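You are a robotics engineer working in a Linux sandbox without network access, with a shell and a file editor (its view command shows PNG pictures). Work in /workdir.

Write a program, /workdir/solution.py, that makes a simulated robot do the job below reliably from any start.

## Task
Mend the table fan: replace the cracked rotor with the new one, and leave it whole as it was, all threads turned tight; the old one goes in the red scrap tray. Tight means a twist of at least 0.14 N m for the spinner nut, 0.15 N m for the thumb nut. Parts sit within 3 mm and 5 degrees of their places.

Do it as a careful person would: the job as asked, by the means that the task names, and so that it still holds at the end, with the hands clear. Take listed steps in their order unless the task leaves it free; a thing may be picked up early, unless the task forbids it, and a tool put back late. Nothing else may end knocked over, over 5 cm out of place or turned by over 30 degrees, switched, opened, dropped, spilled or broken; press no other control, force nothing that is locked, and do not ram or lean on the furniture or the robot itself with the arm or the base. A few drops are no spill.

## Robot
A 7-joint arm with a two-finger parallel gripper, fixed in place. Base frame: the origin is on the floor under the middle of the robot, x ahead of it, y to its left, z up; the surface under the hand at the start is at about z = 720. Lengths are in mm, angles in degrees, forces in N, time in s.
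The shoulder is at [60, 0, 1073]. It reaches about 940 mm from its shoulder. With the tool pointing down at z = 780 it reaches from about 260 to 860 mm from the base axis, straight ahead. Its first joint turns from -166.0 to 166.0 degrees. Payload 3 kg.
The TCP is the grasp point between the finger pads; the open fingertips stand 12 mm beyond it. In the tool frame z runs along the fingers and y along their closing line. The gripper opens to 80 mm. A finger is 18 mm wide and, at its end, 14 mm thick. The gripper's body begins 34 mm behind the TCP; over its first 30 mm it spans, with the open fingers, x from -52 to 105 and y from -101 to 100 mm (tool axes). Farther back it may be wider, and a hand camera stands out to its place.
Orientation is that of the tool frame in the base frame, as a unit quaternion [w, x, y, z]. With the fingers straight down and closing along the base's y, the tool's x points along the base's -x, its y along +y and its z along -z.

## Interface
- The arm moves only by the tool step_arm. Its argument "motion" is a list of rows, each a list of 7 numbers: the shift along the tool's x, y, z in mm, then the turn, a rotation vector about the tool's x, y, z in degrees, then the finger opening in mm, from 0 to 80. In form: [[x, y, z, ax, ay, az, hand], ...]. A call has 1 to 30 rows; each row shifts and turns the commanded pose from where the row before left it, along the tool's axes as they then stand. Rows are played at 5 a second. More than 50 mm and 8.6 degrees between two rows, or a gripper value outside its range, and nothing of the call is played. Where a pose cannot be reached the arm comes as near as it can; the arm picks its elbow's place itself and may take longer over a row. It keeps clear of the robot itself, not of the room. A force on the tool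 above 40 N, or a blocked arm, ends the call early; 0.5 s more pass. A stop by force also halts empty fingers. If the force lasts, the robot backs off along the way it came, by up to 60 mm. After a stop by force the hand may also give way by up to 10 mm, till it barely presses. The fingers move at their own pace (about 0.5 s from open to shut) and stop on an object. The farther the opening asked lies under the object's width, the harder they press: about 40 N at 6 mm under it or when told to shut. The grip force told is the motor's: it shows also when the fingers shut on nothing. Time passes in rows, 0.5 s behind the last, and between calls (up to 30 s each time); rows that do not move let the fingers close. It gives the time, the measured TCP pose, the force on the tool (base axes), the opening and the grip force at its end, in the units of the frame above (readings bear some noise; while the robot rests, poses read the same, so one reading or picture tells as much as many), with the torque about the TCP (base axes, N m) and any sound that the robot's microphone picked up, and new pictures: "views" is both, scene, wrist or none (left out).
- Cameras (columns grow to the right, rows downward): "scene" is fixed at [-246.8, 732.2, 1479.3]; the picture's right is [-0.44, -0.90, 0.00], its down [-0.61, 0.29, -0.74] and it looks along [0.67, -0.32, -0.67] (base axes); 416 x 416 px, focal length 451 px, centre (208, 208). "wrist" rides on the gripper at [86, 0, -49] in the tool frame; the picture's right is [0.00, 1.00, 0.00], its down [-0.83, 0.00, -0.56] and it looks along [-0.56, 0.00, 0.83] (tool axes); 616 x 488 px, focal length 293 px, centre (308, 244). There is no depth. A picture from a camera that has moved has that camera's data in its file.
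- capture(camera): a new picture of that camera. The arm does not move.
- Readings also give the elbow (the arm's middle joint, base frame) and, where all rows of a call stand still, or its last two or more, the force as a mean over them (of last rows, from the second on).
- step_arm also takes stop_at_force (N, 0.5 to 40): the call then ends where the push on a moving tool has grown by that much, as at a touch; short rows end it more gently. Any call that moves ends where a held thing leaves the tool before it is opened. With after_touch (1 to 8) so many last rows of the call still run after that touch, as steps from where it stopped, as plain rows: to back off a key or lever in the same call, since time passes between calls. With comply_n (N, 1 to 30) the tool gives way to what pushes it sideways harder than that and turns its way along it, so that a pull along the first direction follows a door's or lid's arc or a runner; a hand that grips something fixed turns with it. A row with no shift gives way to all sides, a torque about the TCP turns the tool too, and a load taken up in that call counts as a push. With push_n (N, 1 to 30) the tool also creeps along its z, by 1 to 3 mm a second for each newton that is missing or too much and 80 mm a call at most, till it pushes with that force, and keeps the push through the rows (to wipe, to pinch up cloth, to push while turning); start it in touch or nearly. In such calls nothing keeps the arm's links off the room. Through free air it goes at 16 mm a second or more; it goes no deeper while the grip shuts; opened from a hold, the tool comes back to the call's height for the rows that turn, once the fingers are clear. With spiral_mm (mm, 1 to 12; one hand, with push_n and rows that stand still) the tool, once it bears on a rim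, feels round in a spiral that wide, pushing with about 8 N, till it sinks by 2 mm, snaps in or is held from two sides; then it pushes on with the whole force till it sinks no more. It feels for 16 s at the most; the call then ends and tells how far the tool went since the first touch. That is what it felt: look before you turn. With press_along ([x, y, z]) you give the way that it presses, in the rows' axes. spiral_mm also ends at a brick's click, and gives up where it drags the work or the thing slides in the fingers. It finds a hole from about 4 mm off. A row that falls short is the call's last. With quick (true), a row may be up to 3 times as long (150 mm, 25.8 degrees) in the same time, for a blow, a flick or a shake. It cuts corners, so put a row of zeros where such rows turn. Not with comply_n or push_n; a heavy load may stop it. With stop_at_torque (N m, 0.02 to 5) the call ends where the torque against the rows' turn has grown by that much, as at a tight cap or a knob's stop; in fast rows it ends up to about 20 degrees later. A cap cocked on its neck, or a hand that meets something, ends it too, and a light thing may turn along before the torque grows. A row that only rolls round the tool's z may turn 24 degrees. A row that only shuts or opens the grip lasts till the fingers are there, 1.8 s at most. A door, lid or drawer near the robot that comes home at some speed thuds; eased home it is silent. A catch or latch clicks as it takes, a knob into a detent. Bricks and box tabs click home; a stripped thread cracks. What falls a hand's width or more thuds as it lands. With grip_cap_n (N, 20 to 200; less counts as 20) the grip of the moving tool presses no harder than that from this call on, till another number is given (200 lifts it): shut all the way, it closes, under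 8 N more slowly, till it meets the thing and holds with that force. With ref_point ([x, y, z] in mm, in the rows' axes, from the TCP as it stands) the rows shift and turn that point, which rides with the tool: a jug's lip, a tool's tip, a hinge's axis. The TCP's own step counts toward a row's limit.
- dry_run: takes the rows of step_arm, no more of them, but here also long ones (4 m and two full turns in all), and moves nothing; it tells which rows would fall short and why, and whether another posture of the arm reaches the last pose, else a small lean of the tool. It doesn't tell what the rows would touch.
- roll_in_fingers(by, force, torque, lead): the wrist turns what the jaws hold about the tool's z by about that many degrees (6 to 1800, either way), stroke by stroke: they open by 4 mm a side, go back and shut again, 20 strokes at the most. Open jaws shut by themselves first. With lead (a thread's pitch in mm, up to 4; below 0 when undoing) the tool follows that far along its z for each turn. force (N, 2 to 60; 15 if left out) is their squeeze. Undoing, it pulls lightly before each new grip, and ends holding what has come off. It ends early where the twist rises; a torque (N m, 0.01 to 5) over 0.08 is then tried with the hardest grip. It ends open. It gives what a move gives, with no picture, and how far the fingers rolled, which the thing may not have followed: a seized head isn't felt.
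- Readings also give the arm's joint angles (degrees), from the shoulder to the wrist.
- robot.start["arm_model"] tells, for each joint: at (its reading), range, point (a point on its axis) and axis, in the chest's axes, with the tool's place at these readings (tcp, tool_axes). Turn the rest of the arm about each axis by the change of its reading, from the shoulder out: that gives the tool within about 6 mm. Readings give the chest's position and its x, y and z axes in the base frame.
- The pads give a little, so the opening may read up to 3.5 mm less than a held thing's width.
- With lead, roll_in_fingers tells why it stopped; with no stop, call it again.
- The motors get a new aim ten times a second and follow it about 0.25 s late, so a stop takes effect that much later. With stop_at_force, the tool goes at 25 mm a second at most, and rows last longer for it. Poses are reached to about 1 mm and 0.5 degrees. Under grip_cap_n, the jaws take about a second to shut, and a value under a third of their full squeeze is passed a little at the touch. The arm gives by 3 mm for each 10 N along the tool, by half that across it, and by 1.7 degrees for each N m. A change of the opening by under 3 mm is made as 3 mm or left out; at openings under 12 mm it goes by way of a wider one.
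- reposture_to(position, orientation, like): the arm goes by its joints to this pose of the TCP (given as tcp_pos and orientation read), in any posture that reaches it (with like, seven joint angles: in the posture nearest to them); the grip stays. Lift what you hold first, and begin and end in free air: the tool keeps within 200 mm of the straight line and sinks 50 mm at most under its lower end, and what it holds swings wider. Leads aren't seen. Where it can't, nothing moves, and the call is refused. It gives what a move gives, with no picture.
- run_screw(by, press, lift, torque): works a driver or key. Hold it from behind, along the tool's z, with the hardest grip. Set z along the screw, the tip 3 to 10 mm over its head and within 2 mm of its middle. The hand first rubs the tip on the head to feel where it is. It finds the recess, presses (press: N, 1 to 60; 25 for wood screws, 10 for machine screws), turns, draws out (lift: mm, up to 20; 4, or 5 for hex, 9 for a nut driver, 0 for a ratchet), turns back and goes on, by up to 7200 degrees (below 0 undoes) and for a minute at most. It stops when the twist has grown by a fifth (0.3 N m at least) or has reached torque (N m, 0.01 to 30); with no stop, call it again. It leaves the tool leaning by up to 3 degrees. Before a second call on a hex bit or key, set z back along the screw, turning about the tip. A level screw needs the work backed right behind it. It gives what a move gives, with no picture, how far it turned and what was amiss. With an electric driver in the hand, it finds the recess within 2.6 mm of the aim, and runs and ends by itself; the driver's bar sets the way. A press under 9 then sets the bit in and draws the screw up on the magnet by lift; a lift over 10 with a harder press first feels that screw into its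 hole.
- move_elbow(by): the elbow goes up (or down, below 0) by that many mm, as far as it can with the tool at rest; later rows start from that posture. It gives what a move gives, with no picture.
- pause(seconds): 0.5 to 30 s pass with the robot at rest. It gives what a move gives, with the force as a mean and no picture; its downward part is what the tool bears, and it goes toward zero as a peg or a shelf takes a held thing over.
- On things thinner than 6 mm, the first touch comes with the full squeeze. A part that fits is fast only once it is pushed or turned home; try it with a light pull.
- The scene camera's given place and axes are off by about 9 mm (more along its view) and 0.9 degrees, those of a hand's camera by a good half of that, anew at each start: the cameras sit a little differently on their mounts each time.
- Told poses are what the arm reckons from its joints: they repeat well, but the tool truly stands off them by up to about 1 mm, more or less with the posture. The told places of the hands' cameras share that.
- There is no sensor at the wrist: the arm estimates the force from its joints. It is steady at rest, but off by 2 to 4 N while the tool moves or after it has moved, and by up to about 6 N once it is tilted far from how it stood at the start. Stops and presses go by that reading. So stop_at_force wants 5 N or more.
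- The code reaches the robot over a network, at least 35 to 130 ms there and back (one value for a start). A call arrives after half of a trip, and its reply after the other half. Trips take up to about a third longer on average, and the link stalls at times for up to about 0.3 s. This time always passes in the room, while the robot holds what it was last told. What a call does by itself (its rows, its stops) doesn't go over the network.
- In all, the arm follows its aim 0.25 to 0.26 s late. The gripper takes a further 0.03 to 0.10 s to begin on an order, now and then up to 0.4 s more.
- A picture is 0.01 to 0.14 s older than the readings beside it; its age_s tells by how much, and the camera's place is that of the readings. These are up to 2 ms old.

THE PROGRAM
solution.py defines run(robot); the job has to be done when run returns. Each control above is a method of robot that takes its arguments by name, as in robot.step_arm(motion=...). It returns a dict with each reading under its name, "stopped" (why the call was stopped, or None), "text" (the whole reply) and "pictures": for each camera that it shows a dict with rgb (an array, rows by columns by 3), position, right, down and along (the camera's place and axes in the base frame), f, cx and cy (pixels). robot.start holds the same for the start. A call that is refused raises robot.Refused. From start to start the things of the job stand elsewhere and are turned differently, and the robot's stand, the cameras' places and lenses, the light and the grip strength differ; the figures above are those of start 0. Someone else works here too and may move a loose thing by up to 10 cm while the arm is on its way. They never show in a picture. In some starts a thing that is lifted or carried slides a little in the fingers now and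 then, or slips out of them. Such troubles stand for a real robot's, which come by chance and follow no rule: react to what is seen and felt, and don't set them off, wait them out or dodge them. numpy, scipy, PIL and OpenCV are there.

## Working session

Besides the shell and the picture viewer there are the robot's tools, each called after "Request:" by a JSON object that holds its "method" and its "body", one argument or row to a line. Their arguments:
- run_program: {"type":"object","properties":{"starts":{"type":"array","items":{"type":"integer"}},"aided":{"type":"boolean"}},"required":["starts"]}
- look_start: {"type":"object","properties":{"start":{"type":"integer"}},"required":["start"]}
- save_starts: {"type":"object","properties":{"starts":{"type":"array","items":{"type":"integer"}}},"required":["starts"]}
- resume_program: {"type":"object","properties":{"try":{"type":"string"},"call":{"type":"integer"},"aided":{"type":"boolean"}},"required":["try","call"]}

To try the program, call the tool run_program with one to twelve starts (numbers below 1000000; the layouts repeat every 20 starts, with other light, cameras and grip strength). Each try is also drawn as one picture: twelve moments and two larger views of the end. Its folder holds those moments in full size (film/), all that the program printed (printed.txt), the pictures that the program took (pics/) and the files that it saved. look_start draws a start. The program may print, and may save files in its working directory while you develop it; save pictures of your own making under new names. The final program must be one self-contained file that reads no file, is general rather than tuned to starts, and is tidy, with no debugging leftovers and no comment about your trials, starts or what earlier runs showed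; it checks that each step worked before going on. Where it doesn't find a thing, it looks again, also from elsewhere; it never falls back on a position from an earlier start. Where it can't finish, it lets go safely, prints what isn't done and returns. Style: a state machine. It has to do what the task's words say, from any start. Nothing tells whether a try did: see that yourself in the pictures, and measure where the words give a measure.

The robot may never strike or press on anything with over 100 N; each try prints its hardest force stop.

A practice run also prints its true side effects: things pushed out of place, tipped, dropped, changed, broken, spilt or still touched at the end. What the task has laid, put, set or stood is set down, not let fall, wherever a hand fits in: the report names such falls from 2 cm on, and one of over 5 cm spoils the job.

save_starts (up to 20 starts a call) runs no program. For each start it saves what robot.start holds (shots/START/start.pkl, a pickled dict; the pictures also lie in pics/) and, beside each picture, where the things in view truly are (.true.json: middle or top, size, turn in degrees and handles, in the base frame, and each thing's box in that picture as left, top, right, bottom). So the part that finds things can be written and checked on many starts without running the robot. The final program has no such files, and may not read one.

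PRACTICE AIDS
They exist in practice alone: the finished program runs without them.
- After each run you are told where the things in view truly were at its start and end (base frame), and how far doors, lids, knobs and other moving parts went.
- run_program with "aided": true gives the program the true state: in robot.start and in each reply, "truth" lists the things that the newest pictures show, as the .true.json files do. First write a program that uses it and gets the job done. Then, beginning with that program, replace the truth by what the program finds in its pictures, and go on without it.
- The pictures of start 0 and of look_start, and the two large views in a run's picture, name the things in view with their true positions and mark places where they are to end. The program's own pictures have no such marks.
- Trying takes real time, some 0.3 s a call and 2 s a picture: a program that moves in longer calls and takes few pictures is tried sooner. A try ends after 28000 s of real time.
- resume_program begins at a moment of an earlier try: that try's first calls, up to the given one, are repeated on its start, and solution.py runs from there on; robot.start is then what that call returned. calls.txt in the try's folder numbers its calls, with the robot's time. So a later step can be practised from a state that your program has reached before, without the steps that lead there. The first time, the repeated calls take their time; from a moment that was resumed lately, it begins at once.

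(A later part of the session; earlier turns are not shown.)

View /workdir/tmp/m.png

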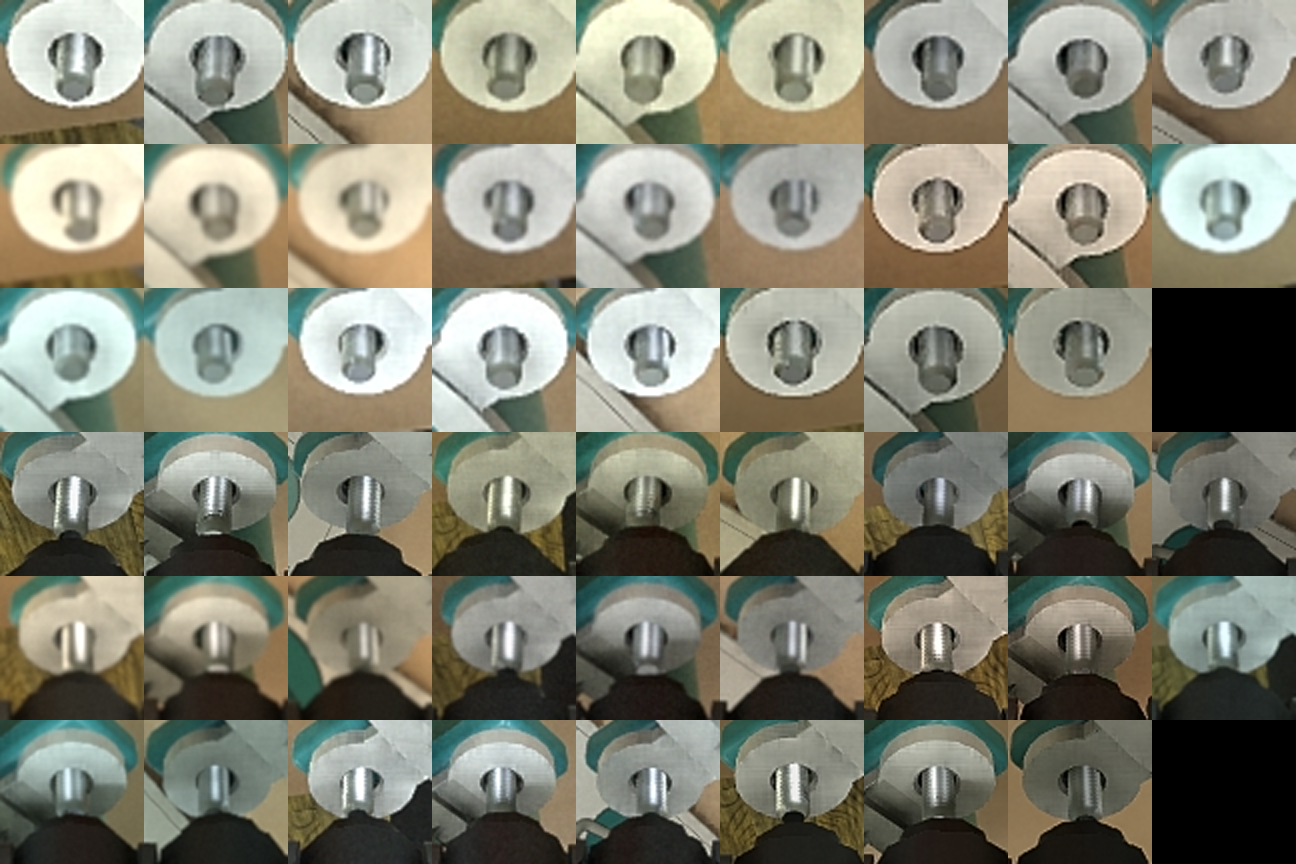

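```bash
cd /workdir; wc -l src/*.py dev/*.py; cat build.sh; cat src/a_base.py
```

```text
   537 src/a_base.py
    99 src/b_arm.py
    85 src/c_table.py
   638 src/d_job.py
    35 dev/ba.py
    11 dev/drift.py
    24 dev/e1.py
    13 dev/e2.py
    25 dev/e3.py
    20 dev/e4.py
    61 dev/e5.py
   107 dev/e6.py
    13 dev/g1.py
    14 dev/g2.py
    13 dev/g3.py
    57 dev/geo.py
    52 dev/hook.py
    46 dev/k1.py
    69 dev/k2.py
    19 dev/k3.py
    81 dev/k4.py
    41 dev/k5.py
    42 dev/k6.py
    28 dev/m1.py
    23 dev/m2.py
    16 dev/m3.py
    73 dev/mock.py
    11 dev/mont.py
    34 dev/r.py
    41 dev/s1.py
    20 dev/t1.py
    17 dev/t2.py
    34 dev/t3.py
    16 dev/t4.py
     6 dev/u1.py
     8 dev/u2.py
    12 dev/u3.py
    31 dev/u4.py
     5 dev/u5.py
    16 dev/u6.py
    26 dev/u7.py
    94 dev/v0.py
    54 dev/xlib.py
  2667 total
#!/bin/sh
cd /workdir
if [ "$1" = final ]; then cat src/a_base.py src/b_arm.py src/c_table.py src/d_job.py > solution.py
else cat src/a_base.py src/b_arm.py src/c_table.py src/d_job.py dev/hook.py $1 > solution.py; fi
cat src/a_base.py src/b_arm.py src/c_table.py src/d_job.py > tmp/lib.py
python3 -m pyflakes tmp/lib.py 2>/dev/null; python3 -c "import ast;ast.parse(open('solution.py').read())"; wc -l tmp/lib.py
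"""Mend the table fan: swap its cracked rotor for the new one and close it up tight.

All parts are found with the wrist camera, by fitting their known outlines to the
edges in a picture. A pose is (x, y, z, tilt about x, tilt about y, yaw) in mm and
degrees. A part's origin is the middle of its underside; the fan's is the middle of
its housing's rim, with x toward a stud; the hand's is the TCP, with z up along the
fingers and x the way the camera looks.
"""
from contextlib import suppress
from dataclasses import dataclass
from enum import Enum, auto
from typing import Callable, Optional

import cv2
import numpy as np
from scipy.ndimage import map_coordinates
from scipy.optimize import least_squares
from scipy.spatial.transform import Rotation

# The robot.
SHOULDER = np.array([60.0, 0.0])
TABLE_Z = 720.0         # as told; measured when the camera is calibrated
EASY_REACH = 770.0      # from the shoulder's axis, with the fingers upright at the table
FINGER_TIP = 9.9        # where the pads are seen to end beyond the TCP

# The fan.
RIM_HEIGHT = 135.0      # housing's rim over the table
FAN_RADIUS = 130.0      # over its lugs and pivots
FAN_TOP = 40.0          # grille's knob over the rim
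STUD_CIRCLE = 114.0
TRAY_FLOOR = 4.0
TRAY_SIDE = 222.0

UP = np.array([0.0, 0.0, 1.0])
ORIGIN = np.zeros(6)
FLIP = np.diag([-1.0, 1.0, -1.0])   # between the hand's axes and the tool's


class Trouble(Exception):
    """A step cannot be finished."""


class Slipped(Trouble):
    """The part has left the fingers."""


# --------------------------------------------------------------------- poses

def unit(v):
    return v / np.maximum(np.linalg.norm(v, axis=-1, keepdims=True), 1e-9)


def radial(degrees):
    a = np.radians(degrees)
    return np.stack([np.cos(a), np.sin(a), np.zeros_like(a)], -1)


def wrap(angle, period=360.0):
    return (angle + period / 2) % period - period / 2


def nearest(angle, to, period):
    return to + wrap(angle - to, period)


def heading(v):
    return np.degrees(np.arctan2(v[1], v[0]))


def bearing(place):
    return heading(place[:2] - SHOULDER)


def apart(a, b):
    return np.linalg.norm(np.asarray(a)[..., :2] - np.asarray(b)[..., :2], axis=-1)


def upright(place, z, yaw=0.0):
    return np.array([place[0], place[1], z, 0.0, 0.0, yaw])


def raised(pose, dz):
    return pose + [0, 0, dz, 0, 0, 0]


def tilt_of(pose):
    return np.hypot(pose[3], pose[4])


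def turn(yaw):
    c, s = np.cos(np.radians(yaw)), np.sin(np.radians(yaw))
    return np.array([[c, -s, 0], [s, c, 0], [0, 0, 1]])


def axes_of(pose):
    return cv2.Rodrigues(np.radians([pose[3], pose[4], 0.0]))[0] @ turn(pose[5])


def pose_of(origin, axes, near_yaw):
    yaw = heading([axes[0, 0] + axes[1, 1], axes[1, 0] - axes[0, 1]])
    tilt = Rotation.from_matrix(axes @ turn(-yaw)).as_rotvec(degrees=True)
    return np.r_[origin, tilt[:2], nearest(yaw, near_yaw, 360)]


def points_of(pose, points):
    return pose[:3] + np.asarray(points) @ axes_of(pose).T


def compose(a, b):
    return pose_of(points_of(a, b[:3]), axes_of(a) @ axes_of(b), a[5] + b[5])


def invert(pose):
    back = axes_of(pose).T
    return pose_of(-back @ pose[:3], back, -pose[5])


def relative(frame, pose):
    return compose(invert(frame), pose)


# ------------------------------------------------------------------ outlines
# An outline is a function of the eye's place in the part's axes. It gives a list
# of (points, tangents, cue): the cue falls from the left of a tangent to its right.

CUES = {
    "white": (0.0, 0.3, 0.7),
    "light": (0.33, 0.34, 0.33),
    "dark": (-0.33, -0.34, -0.33),
    "black": (-1.2, -0.5, 0.0),
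    "teal": (-1.0, 0.5, 0.5),
    "red": (0.7, -0.7, 0.0),
    "yellow": (0.1, 0.9, -0.8),
}


def arc(radius, z, angles, cue, centre=(0, 0, 0), way=1):
    out = radial(angles)
    points = centre + out * np.reshape(radius, (-1, 1)) + UP * np.reshape(z, (-1, 1))
    return points, way * np.cross(UP, out), cue


def line(a, b, count, cue, way=1):
    a, b = np.asarray(a, float), np.asarray(b, float)
    return np.linspace(a, b, count), np.tile(way * unit(b - a), (count, 1)), cue


def rod(eye, points, tangents, radius, cue):
    side = radius * unit(np.cross(tangents, eye - points))
    return np.r_[points + side, points - side], np.r_[tangents, -tangents], cue


def near_side(eye, radius):
    """Middle and half width, in degrees, of the side of an upright cylinder that the eye sees."""
    return heading(eye), np.degrees(np.arccos(min(1.0, radius / np.hypot(*eye[:2]))))


def flanks(eye, radius, low, high, cue):
    middle, half = near_side(eye, radius)
    feet = [(way, radius * radial(middle + way * half)) for way in (1, -1)]
    return [line(foot + UP * low, foot + UP * high, 6, cue, way) for way, foot in feet]


def rim_angles(eye):
    """Angles round the rim between the studs, and where its outer wall faces the eye."""
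    angles = np.arange(0.0, 360.0, 3.0)
    angles = angles[abs(wrap(angles, 120)) > 9]
    return angles, radial(angles) @ eye > 101


def grille_rim(eye):
    angles, wall = rim_angles(eye)
    return [arc(np.where(wall, 101.4, 101.8), np.where(wall, -0.7, 5.65), angles, "white")]


def grille_outline(eye):
    spokes = np.arange(24) * 15.0
    out = radial(spokes)
    steep = out[apart(out * 85, eye) < 1.1 * eye[2]]
    edges = grille_rim(eye) + [rod(eye, *arc(59.8, 19.55, spokes + 7.5, "")[:2], 1.24, "white")]
    for wires, radii, z70, slope in ((steep, (89, 85, 81), 21.95, -0.641),
                                     (out, (70, 66, 54, 48), 19.05, -0.055)):
        points = np.concatenate([wires * r + UP * (z70 + slope * (r - 70)) for r in radii])
        edges.append(rod(eye, points, np.tile(unit(wires + UP * slope), (len(radii), 1)), 1.28, "white"))
    return edges


def eyelet_outline(eye):
    edges = []
    for angle in (0.0, 120.0, 240.0):
        centre = STUD_CIRCLE * radial(angle)
        round_it = angle + np.linspace(-110, 110, 15)
        wall = radial(round_it) @ (eye - centre) > 11
        edges.append(arc(11.0, np.where(wall, 0.0, 4.0), round_it, "white", centre))
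    return edges


def housing_outline(eye):
    angles, wall = rim_angles(eye)
    edges = [arc(100.3, 0, angles[~wall], "teal"), arc(100.3, 0, angles[wall], "light"),
             arc(95.3, 0, np.arange(0.0, 360.0, 3.0), "light", way=-1)]
    return edges + lug_outline(eye)


def lug_outline(eye):
    edges = []
    for out in radial(np.array([0.0, 120.0, 240.0])):
        for way in (1, -1):
            side = way * np.cross(UP, out)
            inner, z = (109, -7.5) if eye @ side > 9 else (104, -2.0)
            ends = [out * r + side * 9.15 + UP * z for r in (inner, 115)]
            points, tangents, cue = line(*ends, 12, "teal", -way)
            edges.append((points + 1.4 * unit(np.cross(tangents, eye - points)), tangents, cue))
    return edges


def nut_outline(eye):
    middle, half = near_side(eye, 11.0)
    shoulders = np.r_[np.linspace(45, half, 4), np.linspace(-half, -45, 4)]
    return flanks(eye, 11.0, 5, 14, "dark") + [
        arc(11.0, 15.0, middle + np.linspace(half, 360 - half, 25), "dark"),
        arc(11.0, 4.3, middle + shoulders, "dark"),
        arc(8.5, 0.0, middle + np.linspace(-35, 35, 9), "dark"),
        arc(3.05, 14.45, np.arange(0.0, 360.0, 20.0), "dark")]


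def seated_nuts_outline(eye):
    seats = STUD_CIRCLE * radial(np.array([0.0, 120.0, 240.0])) + UP * 4
    return [(points + seat, tangents, cue) for seat in seats
            for points, tangents, cue in nut_outline(eye - seat)]


def spinner_outline(eye):
    middle, half = near_side(eye, 15.4)
    return flanks(eye, 15.4, 1, 11, "black") + [
        arc(15.4, 0.25, middle + np.linspace(-half, half, 31), "black"),
        arc(15.1, 15.6, middle + np.linspace(135, 225, 15), "dark")]


BLADE = np.array([[36.3, -22.6, 4.1], [59.2, -30.2, 4.0], [69.8, -27.3, 5.4],
                  [84.1, -10.8, 10.0], [87.2, 2.5, 13.2], [83.2, 16.0, 16.9],
                  [69.7, 27.5, 21.5], [62.2, 26.9, 22.9], [40.5, 13.5, 23.0]])

ROTOR_HULLS = [np.r_[BLADE * [1.05, 1.1, 1], [[12, -16, 2], [12, 16, 24]]] @ turn(72 * k).T for k in range(5)]
ROTOR_HULLS.append(np.concatenate([23 * radial(np.arange(12) * 30.0) + UP * z for z in (0, 38)]))


def rotor_outline(cue):
    steps = np.diff(BLADE, axis=0)
    points = np.concatenate([BLADE[:-1] + share * steps for share in (0.25, 0.5, 0.75)])
    tangents = np.tile(unit(steps), (3, 1))
    points, tangents = (np.concatenate([v @ turn(72 * k).T for k in range(5)]) for v in (points, tangents))

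    def outline(eye):
        at_hub_top = points + (eye - points) * ((34 - points[:, 2]) / (eye[2] - points[:, 2]))[:, None]
        seen = apart(at_hub_top, ORIGIN) > 24
        return [(points[seen], tangents[seen], cue), arc(4.25, 37.3, np.arange(0.0, 360.0, 15.0), "dark")]
    return outline


def tray_outline(eye):
    edges = []
    for out in radial(np.arange(4) * 90.0):
        wall = eye @ out > 108 + 0.07 * eye[2]
        middle = out * 108 + UP * 1.7 if wall else out * 110.5 + UP * 33.5
        side = 90 * np.cross(UP, out)
        edges.append(line(middle - side, middle + side, 20, "red"))
    return edges


def pad_outline(opening):
    def outline(_eye):
        edges = []
        for way in (1, -1):
            y = way * (opening / 2 + np.array([2.5, 7.5, 9.35]))
            edges.append(line((-9, y[0], -FINGER_TIP), (-9, y[1], -FINGER_TIP), 8, "dark", -way))
            edges.append(line((-9, y[2], -7), (-9, y[2], 4), 8, "dark", -way))
        return edges
    return outline


# A blot is a rough top view for the first search: 1 where the cue is high, -1 where it is low.

def band(r, low, high):
    return ((r >= low) & (r < high)).astype(float)


def disc_blot(radius):
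    return lambda r, _a: band(r, 0, radius) - band(r, radius + 8, radius + 14)


def grille_blot(r, _a):
    return band(r, 94, 102) - band(r, 84, 91) - band(r, 105, 111)


def housing_blot(r, _a):
    return band(r, 88, 99) - band(r, 102, 112)


def rotor_blot(r, a):
    off = abs(wrap(a, 72))
    return (band(r, 0, 20) + band(r, 40, 80) * (band(off, 0, 16) - band(off, 29, 37))
            - band(r, 93, 101) / 2)


def tray_blot(r, a):
    depth = r * np.cos(np.radians(wrap(a, 90)))
    return band(depth, 90, 108) - band(depth, 115, 133)


@dataclass(frozen=True)
class Look:
    """What a thing looks like."""
    outline: Callable
    blot: Callable
    cue: str
    level: float        # height of the blot over the thing's origin
    size: float         # half width of the blot
    period: float = 0   # the turn that repeats the blot; 0 for a round one


NUT_LOOK = Look(nut_outline, disc_blot(10), "dark", 8, 26)
SPINNER_LOOK = Look(spinner_outline, disc_blot(15), "dark", 9, 30)
GRILLE_LOOK = Look(grille_outline, grille_blot, "white", 4, 112)
HOUSING_LOOK = Look(housing_outline, housing_blot, "teal", 0, 112)
NEW_ROTOR_LOOK = Look(rotor_outline("white"), rotor_blot, "white", 14, 102, 72)
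OLD_ROTOR_LOOK = Look(rotor_outline("yellow"), rotor_blot, "yellow", 14, 102, 72)
TRAY_LOOK = Look(tray_outline, tray_blot, "red", 28, 170, 90)


# -------------------------------------------------------------------- vision

FINGER_HULL = np.array([[-10, -1, -11], [-10, 16, -11], [10, -1, -11], [10, -1, 9],
                        [-10, -1, 9], [10, 24, 34], [-11, 44, 34], [-11, 18, 8]], float)


class View:
    """A wrist picture, with the hand's pose and the camera's corrected place."""

    def __init__(self, picture, hand, opening, mount):
        self.hand, self.opening = hand, opening
        self.image = cv2.GaussianBlur(picture["rgb"].astype(np.float32), (0, 0), 0.7)
        self.focal = picture["f"]
        self.centre = np.array([picture["cx"], picture["cy"]]) - 0.5
        self.told_eye = np.array(picture["position"], float)
        self.told_axes = np.array([picture["right"], picture["down"], picture["along"]], float).T
        self.cues = {}
        self.remount(mount)
        self.mask_fingers()

    def remount(self, mount):
        self.eye = self.told_eye + self.told_axes @ mount[:3]
        self.axes = self.told_axes @ cv2.Rodrigues(np.radians(mount[3:]))[0]

    def mask_fingers(self):
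        self.clear = np.zeros(self.image.shape[:2], np.uint8)
        self.clear[3:-3, 3:-3] = 1
        for way in (1, -1):
            self.mask(self.hand, (FINGER_HULL + [0, self.opening / 2, 0]) * [1, way, 1])

    def mask(self, pose, hull):
        """Leave out what lies behind a convex body."""
        corners = np.round(self.project(points_of(pose, hull))).astype(np.int32)
        cv2.fillConvexPoly(self.clear, cv2.convexHull(corners), 0)

    def project(self, points):
        p = (points - self.eye) @ self.axes
        return p[..., :2] / np.maximum(p[..., 2:], 1e-3) * self.focal + self.centre

    def shows(self, pixels):
        index = np.clip(np.round(pixels), 0, np.array(self.clear.shape[::-1]) - 1).astype(int)
        return self.clear[index[..., 1], index[..., 0]] > 0

    def cue(self, name):
        if name not in self.cues:
            self.cues[name] = self.image @ np.array(CUES[name], np.float32)
        return self.cues[name]

    def from_above(self, xs, ys, z):
        """Log colours on a level grid (rows along y), and where they are seen."""
        x, y = np.meshgrid(xs, ys)
        pixels = np.clip(self.project(np.dstack([x, y, np.full_like(x, z)])), -9, 9999).astype(np.float32)
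        colours = cv2.remap(self.image, pixels[..., 0], pixels[..., 1], cv2.INTER_LINEAR)
        return np.log(colours + 8), self.shows(pixels)


class Edges:
    """The picture's edges next to an outline, sought up to reach pixels to each side."""

    def __init__(self, view, outline, pose, reach, behind_fingers=False):
        self.view, self.scale = view, max(reach / 4, 0.5)
        axes = axes_of(pose)
        steps = np.arange(-reach - 1, reach + 1.01, 0.5)
        found = []
        for points, tangents, cue in outline((view.eye - pose[:3]) @ axes):
            world = pose[:3] + points @ axes.T
            at = view.project(world)
            along = unit(view.project(world + 0.1 * tangents @ axes.T) - at)
            seen = view.shows(at) | behind_fingers
            at, across = at[seen], np.c_[-along[:, 1], along[:, 0]][seen]
            probes = at[:, None] + across[:, None] * steps[:, None]
            values = map_coordinates(view.cue(cue), [probes[..., 1], probes[..., 0]], order=1, mode="nearest")
            fall = values[:, :-2] - values[:, 2:]
            before, here, after = fall[:, :-2], fall[:, 1:-1], fall[:, 2:]
            peak = (here >= before) & (here > after) & (view.shows(probes[:, 2:-2]) | behind_fingers)
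            merit = peak * np.sqrt(np.maximum(here, 0)) * (1 - 0.4 * (steps[2:-2] / reach) ** 2)
            best = np.arange(len(at)), merit.argmax(1)
            bend = np.minimum(before[best] - 2 * here[best] + after[best], -1e-6)
            shift = steps[2:-2][best[1]] + np.clip(0.25 * (before[best] - after[best]) / bend, -0.5, 0.5)
            weight = (merit[best] > 0) * np.clip((here[best] - 2) / 8, 0, 1)
            found.append((points[seen], at + across * shift[:, None], across, weight))
        self.points, self.pixels, self.across, self.weight = (np.concatenate(c) for c in zip(*found))

    def misses(self, pose):
        return ((self.view.project(points_of(pose, self.points)) - self.pixels) * self.across).sum(1)

    def costs(self, pose):
        """Robust residuals. Neighbouring points err alike, so all count as a dozen."""
        miss = self.misses(pose) / self.scale
        return np.sign(miss) * np.sqrt(self.weight * np.log1p(miss ** 2) * 12 / max(len(miss), 12))

    def support(self, pose):
        """The share of the outline in view that lies on an edge."""
        return np.sum((self.weight > 0.3) & (abs(self.misses(pose)) < 1.5)) / max(len(self.weight), 20)


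def support(view, outline, pose):
    return Edges(view, outline, pose, 2).support(pose)


def fit(view, outline, guess, spread, frame=ORIGIN, reaches=(8, 4, 2)):
    """Pose (in frame) that lays the outline on the picture's edges, and its support.

    spread tells how far each number may be off the guess; 0 holds it.
    """
    spread = np.array(spread, float)
    free = spread > 0
    pose = guess.copy()

    def costs(values):
        pose[free] = values
        return np.r_[edges.costs(compose(frame, pose)), (values - guess[free]) / spread[free]]

    for reach in reaches:
        edges = Edges(view, outline, compose(frame, pose), reach)
        pose[free] = least_squares(costs, pose[free], max_nfev=12).x
    return pose, edges.support(compose(frame, pose))


def blot_cue(colours, name):
    red, green, blue = np.moveaxis(colours, -1, 0)
    return {"white": lambda: colours.min(-1), "dark": lambda: -colours.max(-1),
            "teal": lambda: green - red, "red": lambda: red - green,
            "yellow": lambda: 2 * green - red / 2 - blue}[name]()


def scan(view, look, near, z, span):
    """Rough poses, best first, for a thing standing at height z within span of a place."""
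    step = 2.0 if look.size < 150 else 4.0
    inner, outer = int(look.size / step), int((span + look.size) / step)
    offsets = np.arange(-outer, outer + 1) * step
    colours, seen = view.from_above(near[0] + offsets, near[1] + offsets, z + look.level)
    if not seen.any():
        return []
    values, seen = (blot_cue(colours, look.cue) * seen).astype(np.float32), seen.astype(np.float32)
    x, y = np.meshgrid(*[np.arange(-inner, inner + 1) * step] * 2)
    yaws = np.arange(0.0, look.period or 1, 6.0)
    scores = []
    for yaw in yaws:
        blot = look.blot(np.hypot(x, y), heading([x, y]) - yaw)
        means, cover = [], 1.0
        for side in (np.maximum(blot, 0), np.maximum(-blot, 0)):
            side = (side / side.sum()).astype(np.float32)
            share = cv2.matchTemplate(seen, side, cv2.TM_CCORR)
            means.append(cv2.matchTemplate(values, side, cv2.TM_CCORR) / np.maximum(share, 1e-3))
            cover = np.minimum(cover, share)
        scores.append((means[0] - means[1]) * np.clip(2.5 * cover - 0.5, 0, 1))
    score, best_yaw = np.max(scores, 0), yaws[np.argmax(scores, 0)]
    poses = []
    for _ in range(10 if look.size < 50 else 4):
        row, col = np.unravel_index(score.argmax(), score.shape)
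        if score[row, col] < 0.08:
            break
        poses.append(upright(near[:2] + offsets[[col + inner, row + inner]], z, best_yaw[row, col]))
        cv2.circle(score, (int(col), int(row)), 8, 0, -1)
    return poses


def best_turn(view, outline, pose, turns):
    poses = [pose + [0, 0, 0, 0, 0, angle] for angle in turns]
    return max(poses, key=lambda p: support(view, outline, p))


def refine(view, look, rough, loose=1.0, studs=eyelet_outline):
    """Exact pose from a rough one. loose widens the play in height and tilt."""
    spread = (10, 10, 0.7 * loose, 0.25 * loose, 0.25 * loose, 4 if look.period else 0)
    if look is GRILLE_LOOK:
        rough, _ = fit(view, grille_rim, rough, spread, reaches=(14, 8, 4))
        rough = best_turn(view, grille_outline, rough, np.arange(0, 15, 1.0))
        pose, share = fit(view, grille_outline, rough, spread[:5] + (2,), reaches=(4, 3, 2))
        return best_turn(view, studs, pose, np.arange(0, 120, 15)), share
    if look is HOUSING_LOOK:
        rough, _ = fit(view, housing_outline, rough, spread, reaches=(12, 6))
        rough = best_turn(view, lug_outline, rough, np.arange(0, 120, 1.0))
        spread = spread[:5] + (2,)
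    return fit(view, look.outline, rough, spread, reaches=(12, 6, 3, 2))


def find(view, look, near, z, span, least=0.6, **options):
    """Poses of the things of this look that stand upright at height z, best first."""
    fits = [refine(view, look, rough, **options) for rough in scan(view, look, near, z, span)]
    return [pose for pose, share in sorted(fits, key=lambda f: -f[1]) if share > least]


def calibrate(views, grilles):
    """The camera's offset on its mount and the fan's pose, from the grille's fitted poses."""
    marks = 100 * radial(np.arange(4) * 90.0)
    sights = [(points_of(pose, marks) - view.eye) @ view.axes for view, pose in zip(views, grilles)]
    pads = []

    def costs(values):
        mount, fan = values[:6], values[6:]
        parts = [mount / [5, 5, 5, 1, 1, 1], fan[3:5] / 0.15, [(fan[2] - TABLE_Z - RIM_HEIGHT) / 2]]
        for view, sight in zip(views, sights):
            view.remount(mount)
            parts.append((view.eye + sight @ view.axes.T - points_of(fan, marks)).ravel() / 0.35)
        return np.concatenate(parts + [0.6 * edges.costs(edges.view.hand) for edges in pads])

    values = least_squares(costs, np.r_[ORIGIN, grilles[0]]).x
    for reach in (8, 3) if len(views) > 2 else ():
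        costs(values)
        pads = [Edges(view, pad_outline(view.opening), view.hand, reach, True) for view in views]
        values = least_squares(costs, values).x
    error = 0.35 * np.std(costs(values)[9:9 + marks.size * len(views)])
    for view in views:
        view.mask_fingers()
    return values[:6], values[6:], error
```

```bash
cd /workdir; cat src/b_arm.py src/c_table.py
```

```text
# ----------------------------------------------------------------------- arm

def mid_roll(place):
    """The hand's yaw over a place when the wrist is in the middle of its travel."""
    return bearing(place) + 45.0


def leaning(pose):
    """The pose, leant back toward the robot where it is too far to be reached upright."""
    lean = max(0.0, (apart(pose, SHOULDER) - EASY_REACH - 15) / 3.6)
    return pose + np.r_[0, 0, 0, lean * np.cross(radial(bearing(pose)), UP)[:2], 0]


def still(opening):
    return [[0, 0, 0, 0, 0, 0, opening]]


def roll(angle, opening, sink=0.0, step=24.0):
    """Rows that roll the hand, clockwise from above for a positive angle."""
    count = int(np.ceil(abs(angle) / step))
    return [[0, 0, sink / count, 0, 0, angle / count, opening]] * count


class Arm:
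    """The robot, moved by poses of its hand."""

    def __init__(self, robot):
        self.robot = robot
        self.mount = ORIGIN
        self.opening = 80.0
        self.carried_width = None
        self.read(robot.start)

    def read(self, reply):
        w, x, y, z = reply["orientation"]
        place = np.array(reply["tcp_pos"], float)
        axes = Rotation.from_quat([x, y, z, w]).as_matrix() @ FLIP
        self.pose = pose_of(place, axes, bearing(place) - reply["joint angles"][6])
        self.width, self.stopped = reply["gripper_width"], reply["stopped"]
        self.twist = reply["wrist_torque"][2]
        if self.carried_width and abs(self.width - self.carried_width) > 5:
            self.carried_width = None
            raise Slipped("the part has slipped out of the fingers")

    def play(self, rows, **options):
        """Play rows; tells whether all of them ran."""
        rows = np.array(rows, float).tolist()
        self.opening = rows[-1][6]
        for first in range(0, len(rows), 30):
            self.reply = self.robot.step_arm(motion=rows[first:first + 30], **options)
            self.read(self.reply)
            if self.stopped:
                return False
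        return True

    def look(self):
        self.play(still(self.opening), views="wrist")
        return View(self.reply["pictures"]["wrist"], self.pose, self.width, self.mount)

    def grip(self, opening):
        self.carried_width = None
        if not self.play(still(opening)):
            self.play(still(opening))

    def move(self, target, step=45.0, **options):
        way = target - self.pose
        count = int(np.ceil(max(np.linalg.norm(way[:3]) / step, np.linalg.norm(way[3:]) / 8, 1)))
        poses = np.linspace(self.pose, target, count + 1)
        rows = []
        for here, there in zip(poses, poses[1:]):
            tool = axes_of(here) @ FLIP
            swing = Rotation.from_matrix(tool.T @ axes_of(there) @ FLIP).as_rotvec(degrees=True)
            rows.append(np.r_[(there - here)[:3] @ tool, swing, self.opening])
        return self.play(rows, **options)

    def go(self, target):
        """Move through free air."""
        if not self.move(target):
            self.play(still(self.opening))
            raise Trouble(f"the arm did not get there ({self.stopped})")

    def feel(self, target, step=2.0, force=6.0):
        """Move slowly, till a touch; tells whether the way was free."""
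        return self.move(target, step, stop_at_force=force)

    def rise(self, z):
        if self.pose[2] < z - 3:
            self.go(raised(self.pose, z - self.pose[2]))

    def travel(self, target, z):
        """Up to the height z, across, and down to the target."""
        z = max(z, target[2])
        if apart(target, self.pose) > 15 or abs(target[5] - self.pose[5]) > 10:
            self.rise(z)
            self.go(raised(target, z - target[2]))
        if np.linalg.norm(target - self.pose) > 2:
            self.go(target)


# --------------------------------------------------------------------- table

CELL = 5.0
GRID = np.arange(-900.0, 901.0, CELL)
CELLS = np.dstack(np.meshgrid(GRID, GRID)) + SHOULDER
HAND_PRINT = np.array([[x, y, 0] for x in (-52, 0, 52) for y in (-101, -50, 0, 50, 101)]
                      + [[-105, y, 0] for y in (-50, 0, 50)], float)
FINGER_PRINT = np.array([[x, y, 0] for x in (-10, 10) for y in (-45, 45)], float)


def distance_to(mask):
    return CELL * cv2.distanceTransform((~mask).astype(np.uint8), cv2.DIST_L2, 5)


def without_specks(mask, size):
    return cv2.morphologyEx(mask.astype(np.uint8), cv2.MORPH_OPEN, np.ones((size, size), np.uint8)) > 0


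def to_tray(tray):
    inside = abs((CELLS - tray[:2]) @ turn(tray[5])[:2, :2])
    return np.linalg.norm(np.maximum(inside - TRAY_SIDE / 2, 0), axis=-1)


def bare_table(views, fan):
    """Cells that some view shows from above as smooth and coloured like the table round the fan."""
    z = fan[2] - RIM_HEIGHT
    shades, smooth = [], []
    for view in views:
        colours, seen = view.from_above(*(SHOULDER[:, None] + GRID), z)
        shades.append(colours @ np.array([[1, -1, 0], [0, 1, -1], [0.03, 0.04, 0.03]]).T)
        rough = cv2.morphologyEx(colours.mean(-1), cv2.MORPH_GRADIENT, np.ones((3, 3), np.uint8))
        smooth.append(seen & (rough < 0.1) & (apart(CELLS, view.eye) < 1.4 * (view.eye[2] - z)))
    shades, smooth = np.array(shades), np.array(smooth)
    round_fan = abs(apart(CELLS, fan) - 165) < 25
    like = np.linalg.norm(shades - np.median(shades[smooth & round_fan], 0), axis=-1) < 0.12
    bare = np.any([without_specks(patch, 3) for patch in like & smooth], 0)
    _, labels = cv2.connectedComponents(without_specks(bare, 5).astype(np.uint8), connectivity=4)
    return (labels > 0) & (np.bincount(labels.ravel())[labels] > 400)


def least_under(distances, pose, points):
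    cells = (points_of(pose, points)[:, :2] - CELLS[0, 0]) / CELL
    return map_coordinates(distances, cells.T[::-1], order=1, mode="nearest").min()


class Table:
    """A map of the table's top, as distances to its edge and to the things on it."""

    def __init__(self, views, fan, tray, rotor):
        bare = bare_table(views, fan)
        top = np.zeros(bare.shape, np.uint8)
        cv2.fillConvexPoly(top, cv2.convexHull(cv2.findNonZero(bare.astype(np.uint8))), 1)
        known = (apart(CELLS, fan) < FAN_RADIUS + 40) | (apart(CELLS, rotor) < 120) | (to_tray(tray) < 45)
        self.to_edge = distance_to(top == 0)
        self.to_unknown = distance_to(without_specks((self.to_edge > 20) & ~bare & ~known, 7))
        self.mark(fan, tray, [])

    def mark(self, fan, tray, discs):
        """Note where the known things stand now. What is unknown counts as tall."""
        self.to_fan = apart(CELLS, fan) - FAN_RADIUS
        self.to_tall = np.minimum(self.to_unknown, self.to_fan)
        self.to_any = np.min([self.to_tall, to_tray(tray)]
                             + [apart(CELLS, place) - radius for place, radius in discs], 0)

    def spot(self, radius):
        """A place near the fan and the robot, with room for a part of this radius and the hand."""
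        reach = apart(CELLS, SHOULDER)
        room = np.min([self.to_tall - 85, self.to_any - max(radius, 40), self.to_edge - 35 - radius / 5,
                       EASY_REACH + 10 - reach, reach - 320], 0)
        if room.max() < -10:
            raise Trouble("there is no room on the table")
        merit = 40 * np.minimum(room, 12) + 10 * np.minimum(room, 30) - self.to_fan - reach / 2
        return CELLS[np.unravel_index(merit.argmax(), merit.shape)]

    def hand_yaw(self, place, liked, low_print=FINGER_PRINT):
        """A yaw near the liked one that keeps the hand off tall things and low_print off all."""
        def merit(yaw):
            hand = upright(place, 0, yaw)
            gap = min(least_under(self.to_tall, hand, HAND_PRINT), least_under(self.to_any, hand, low_print))
            return min(gap, 25) - abs(yaw - liked) / 20

        middle = mid_roll(place)
        return max([np.clip(liked, middle - 120, middle + 120), *(middle + np.arange(-120, 121, 10))], key=merit)
```

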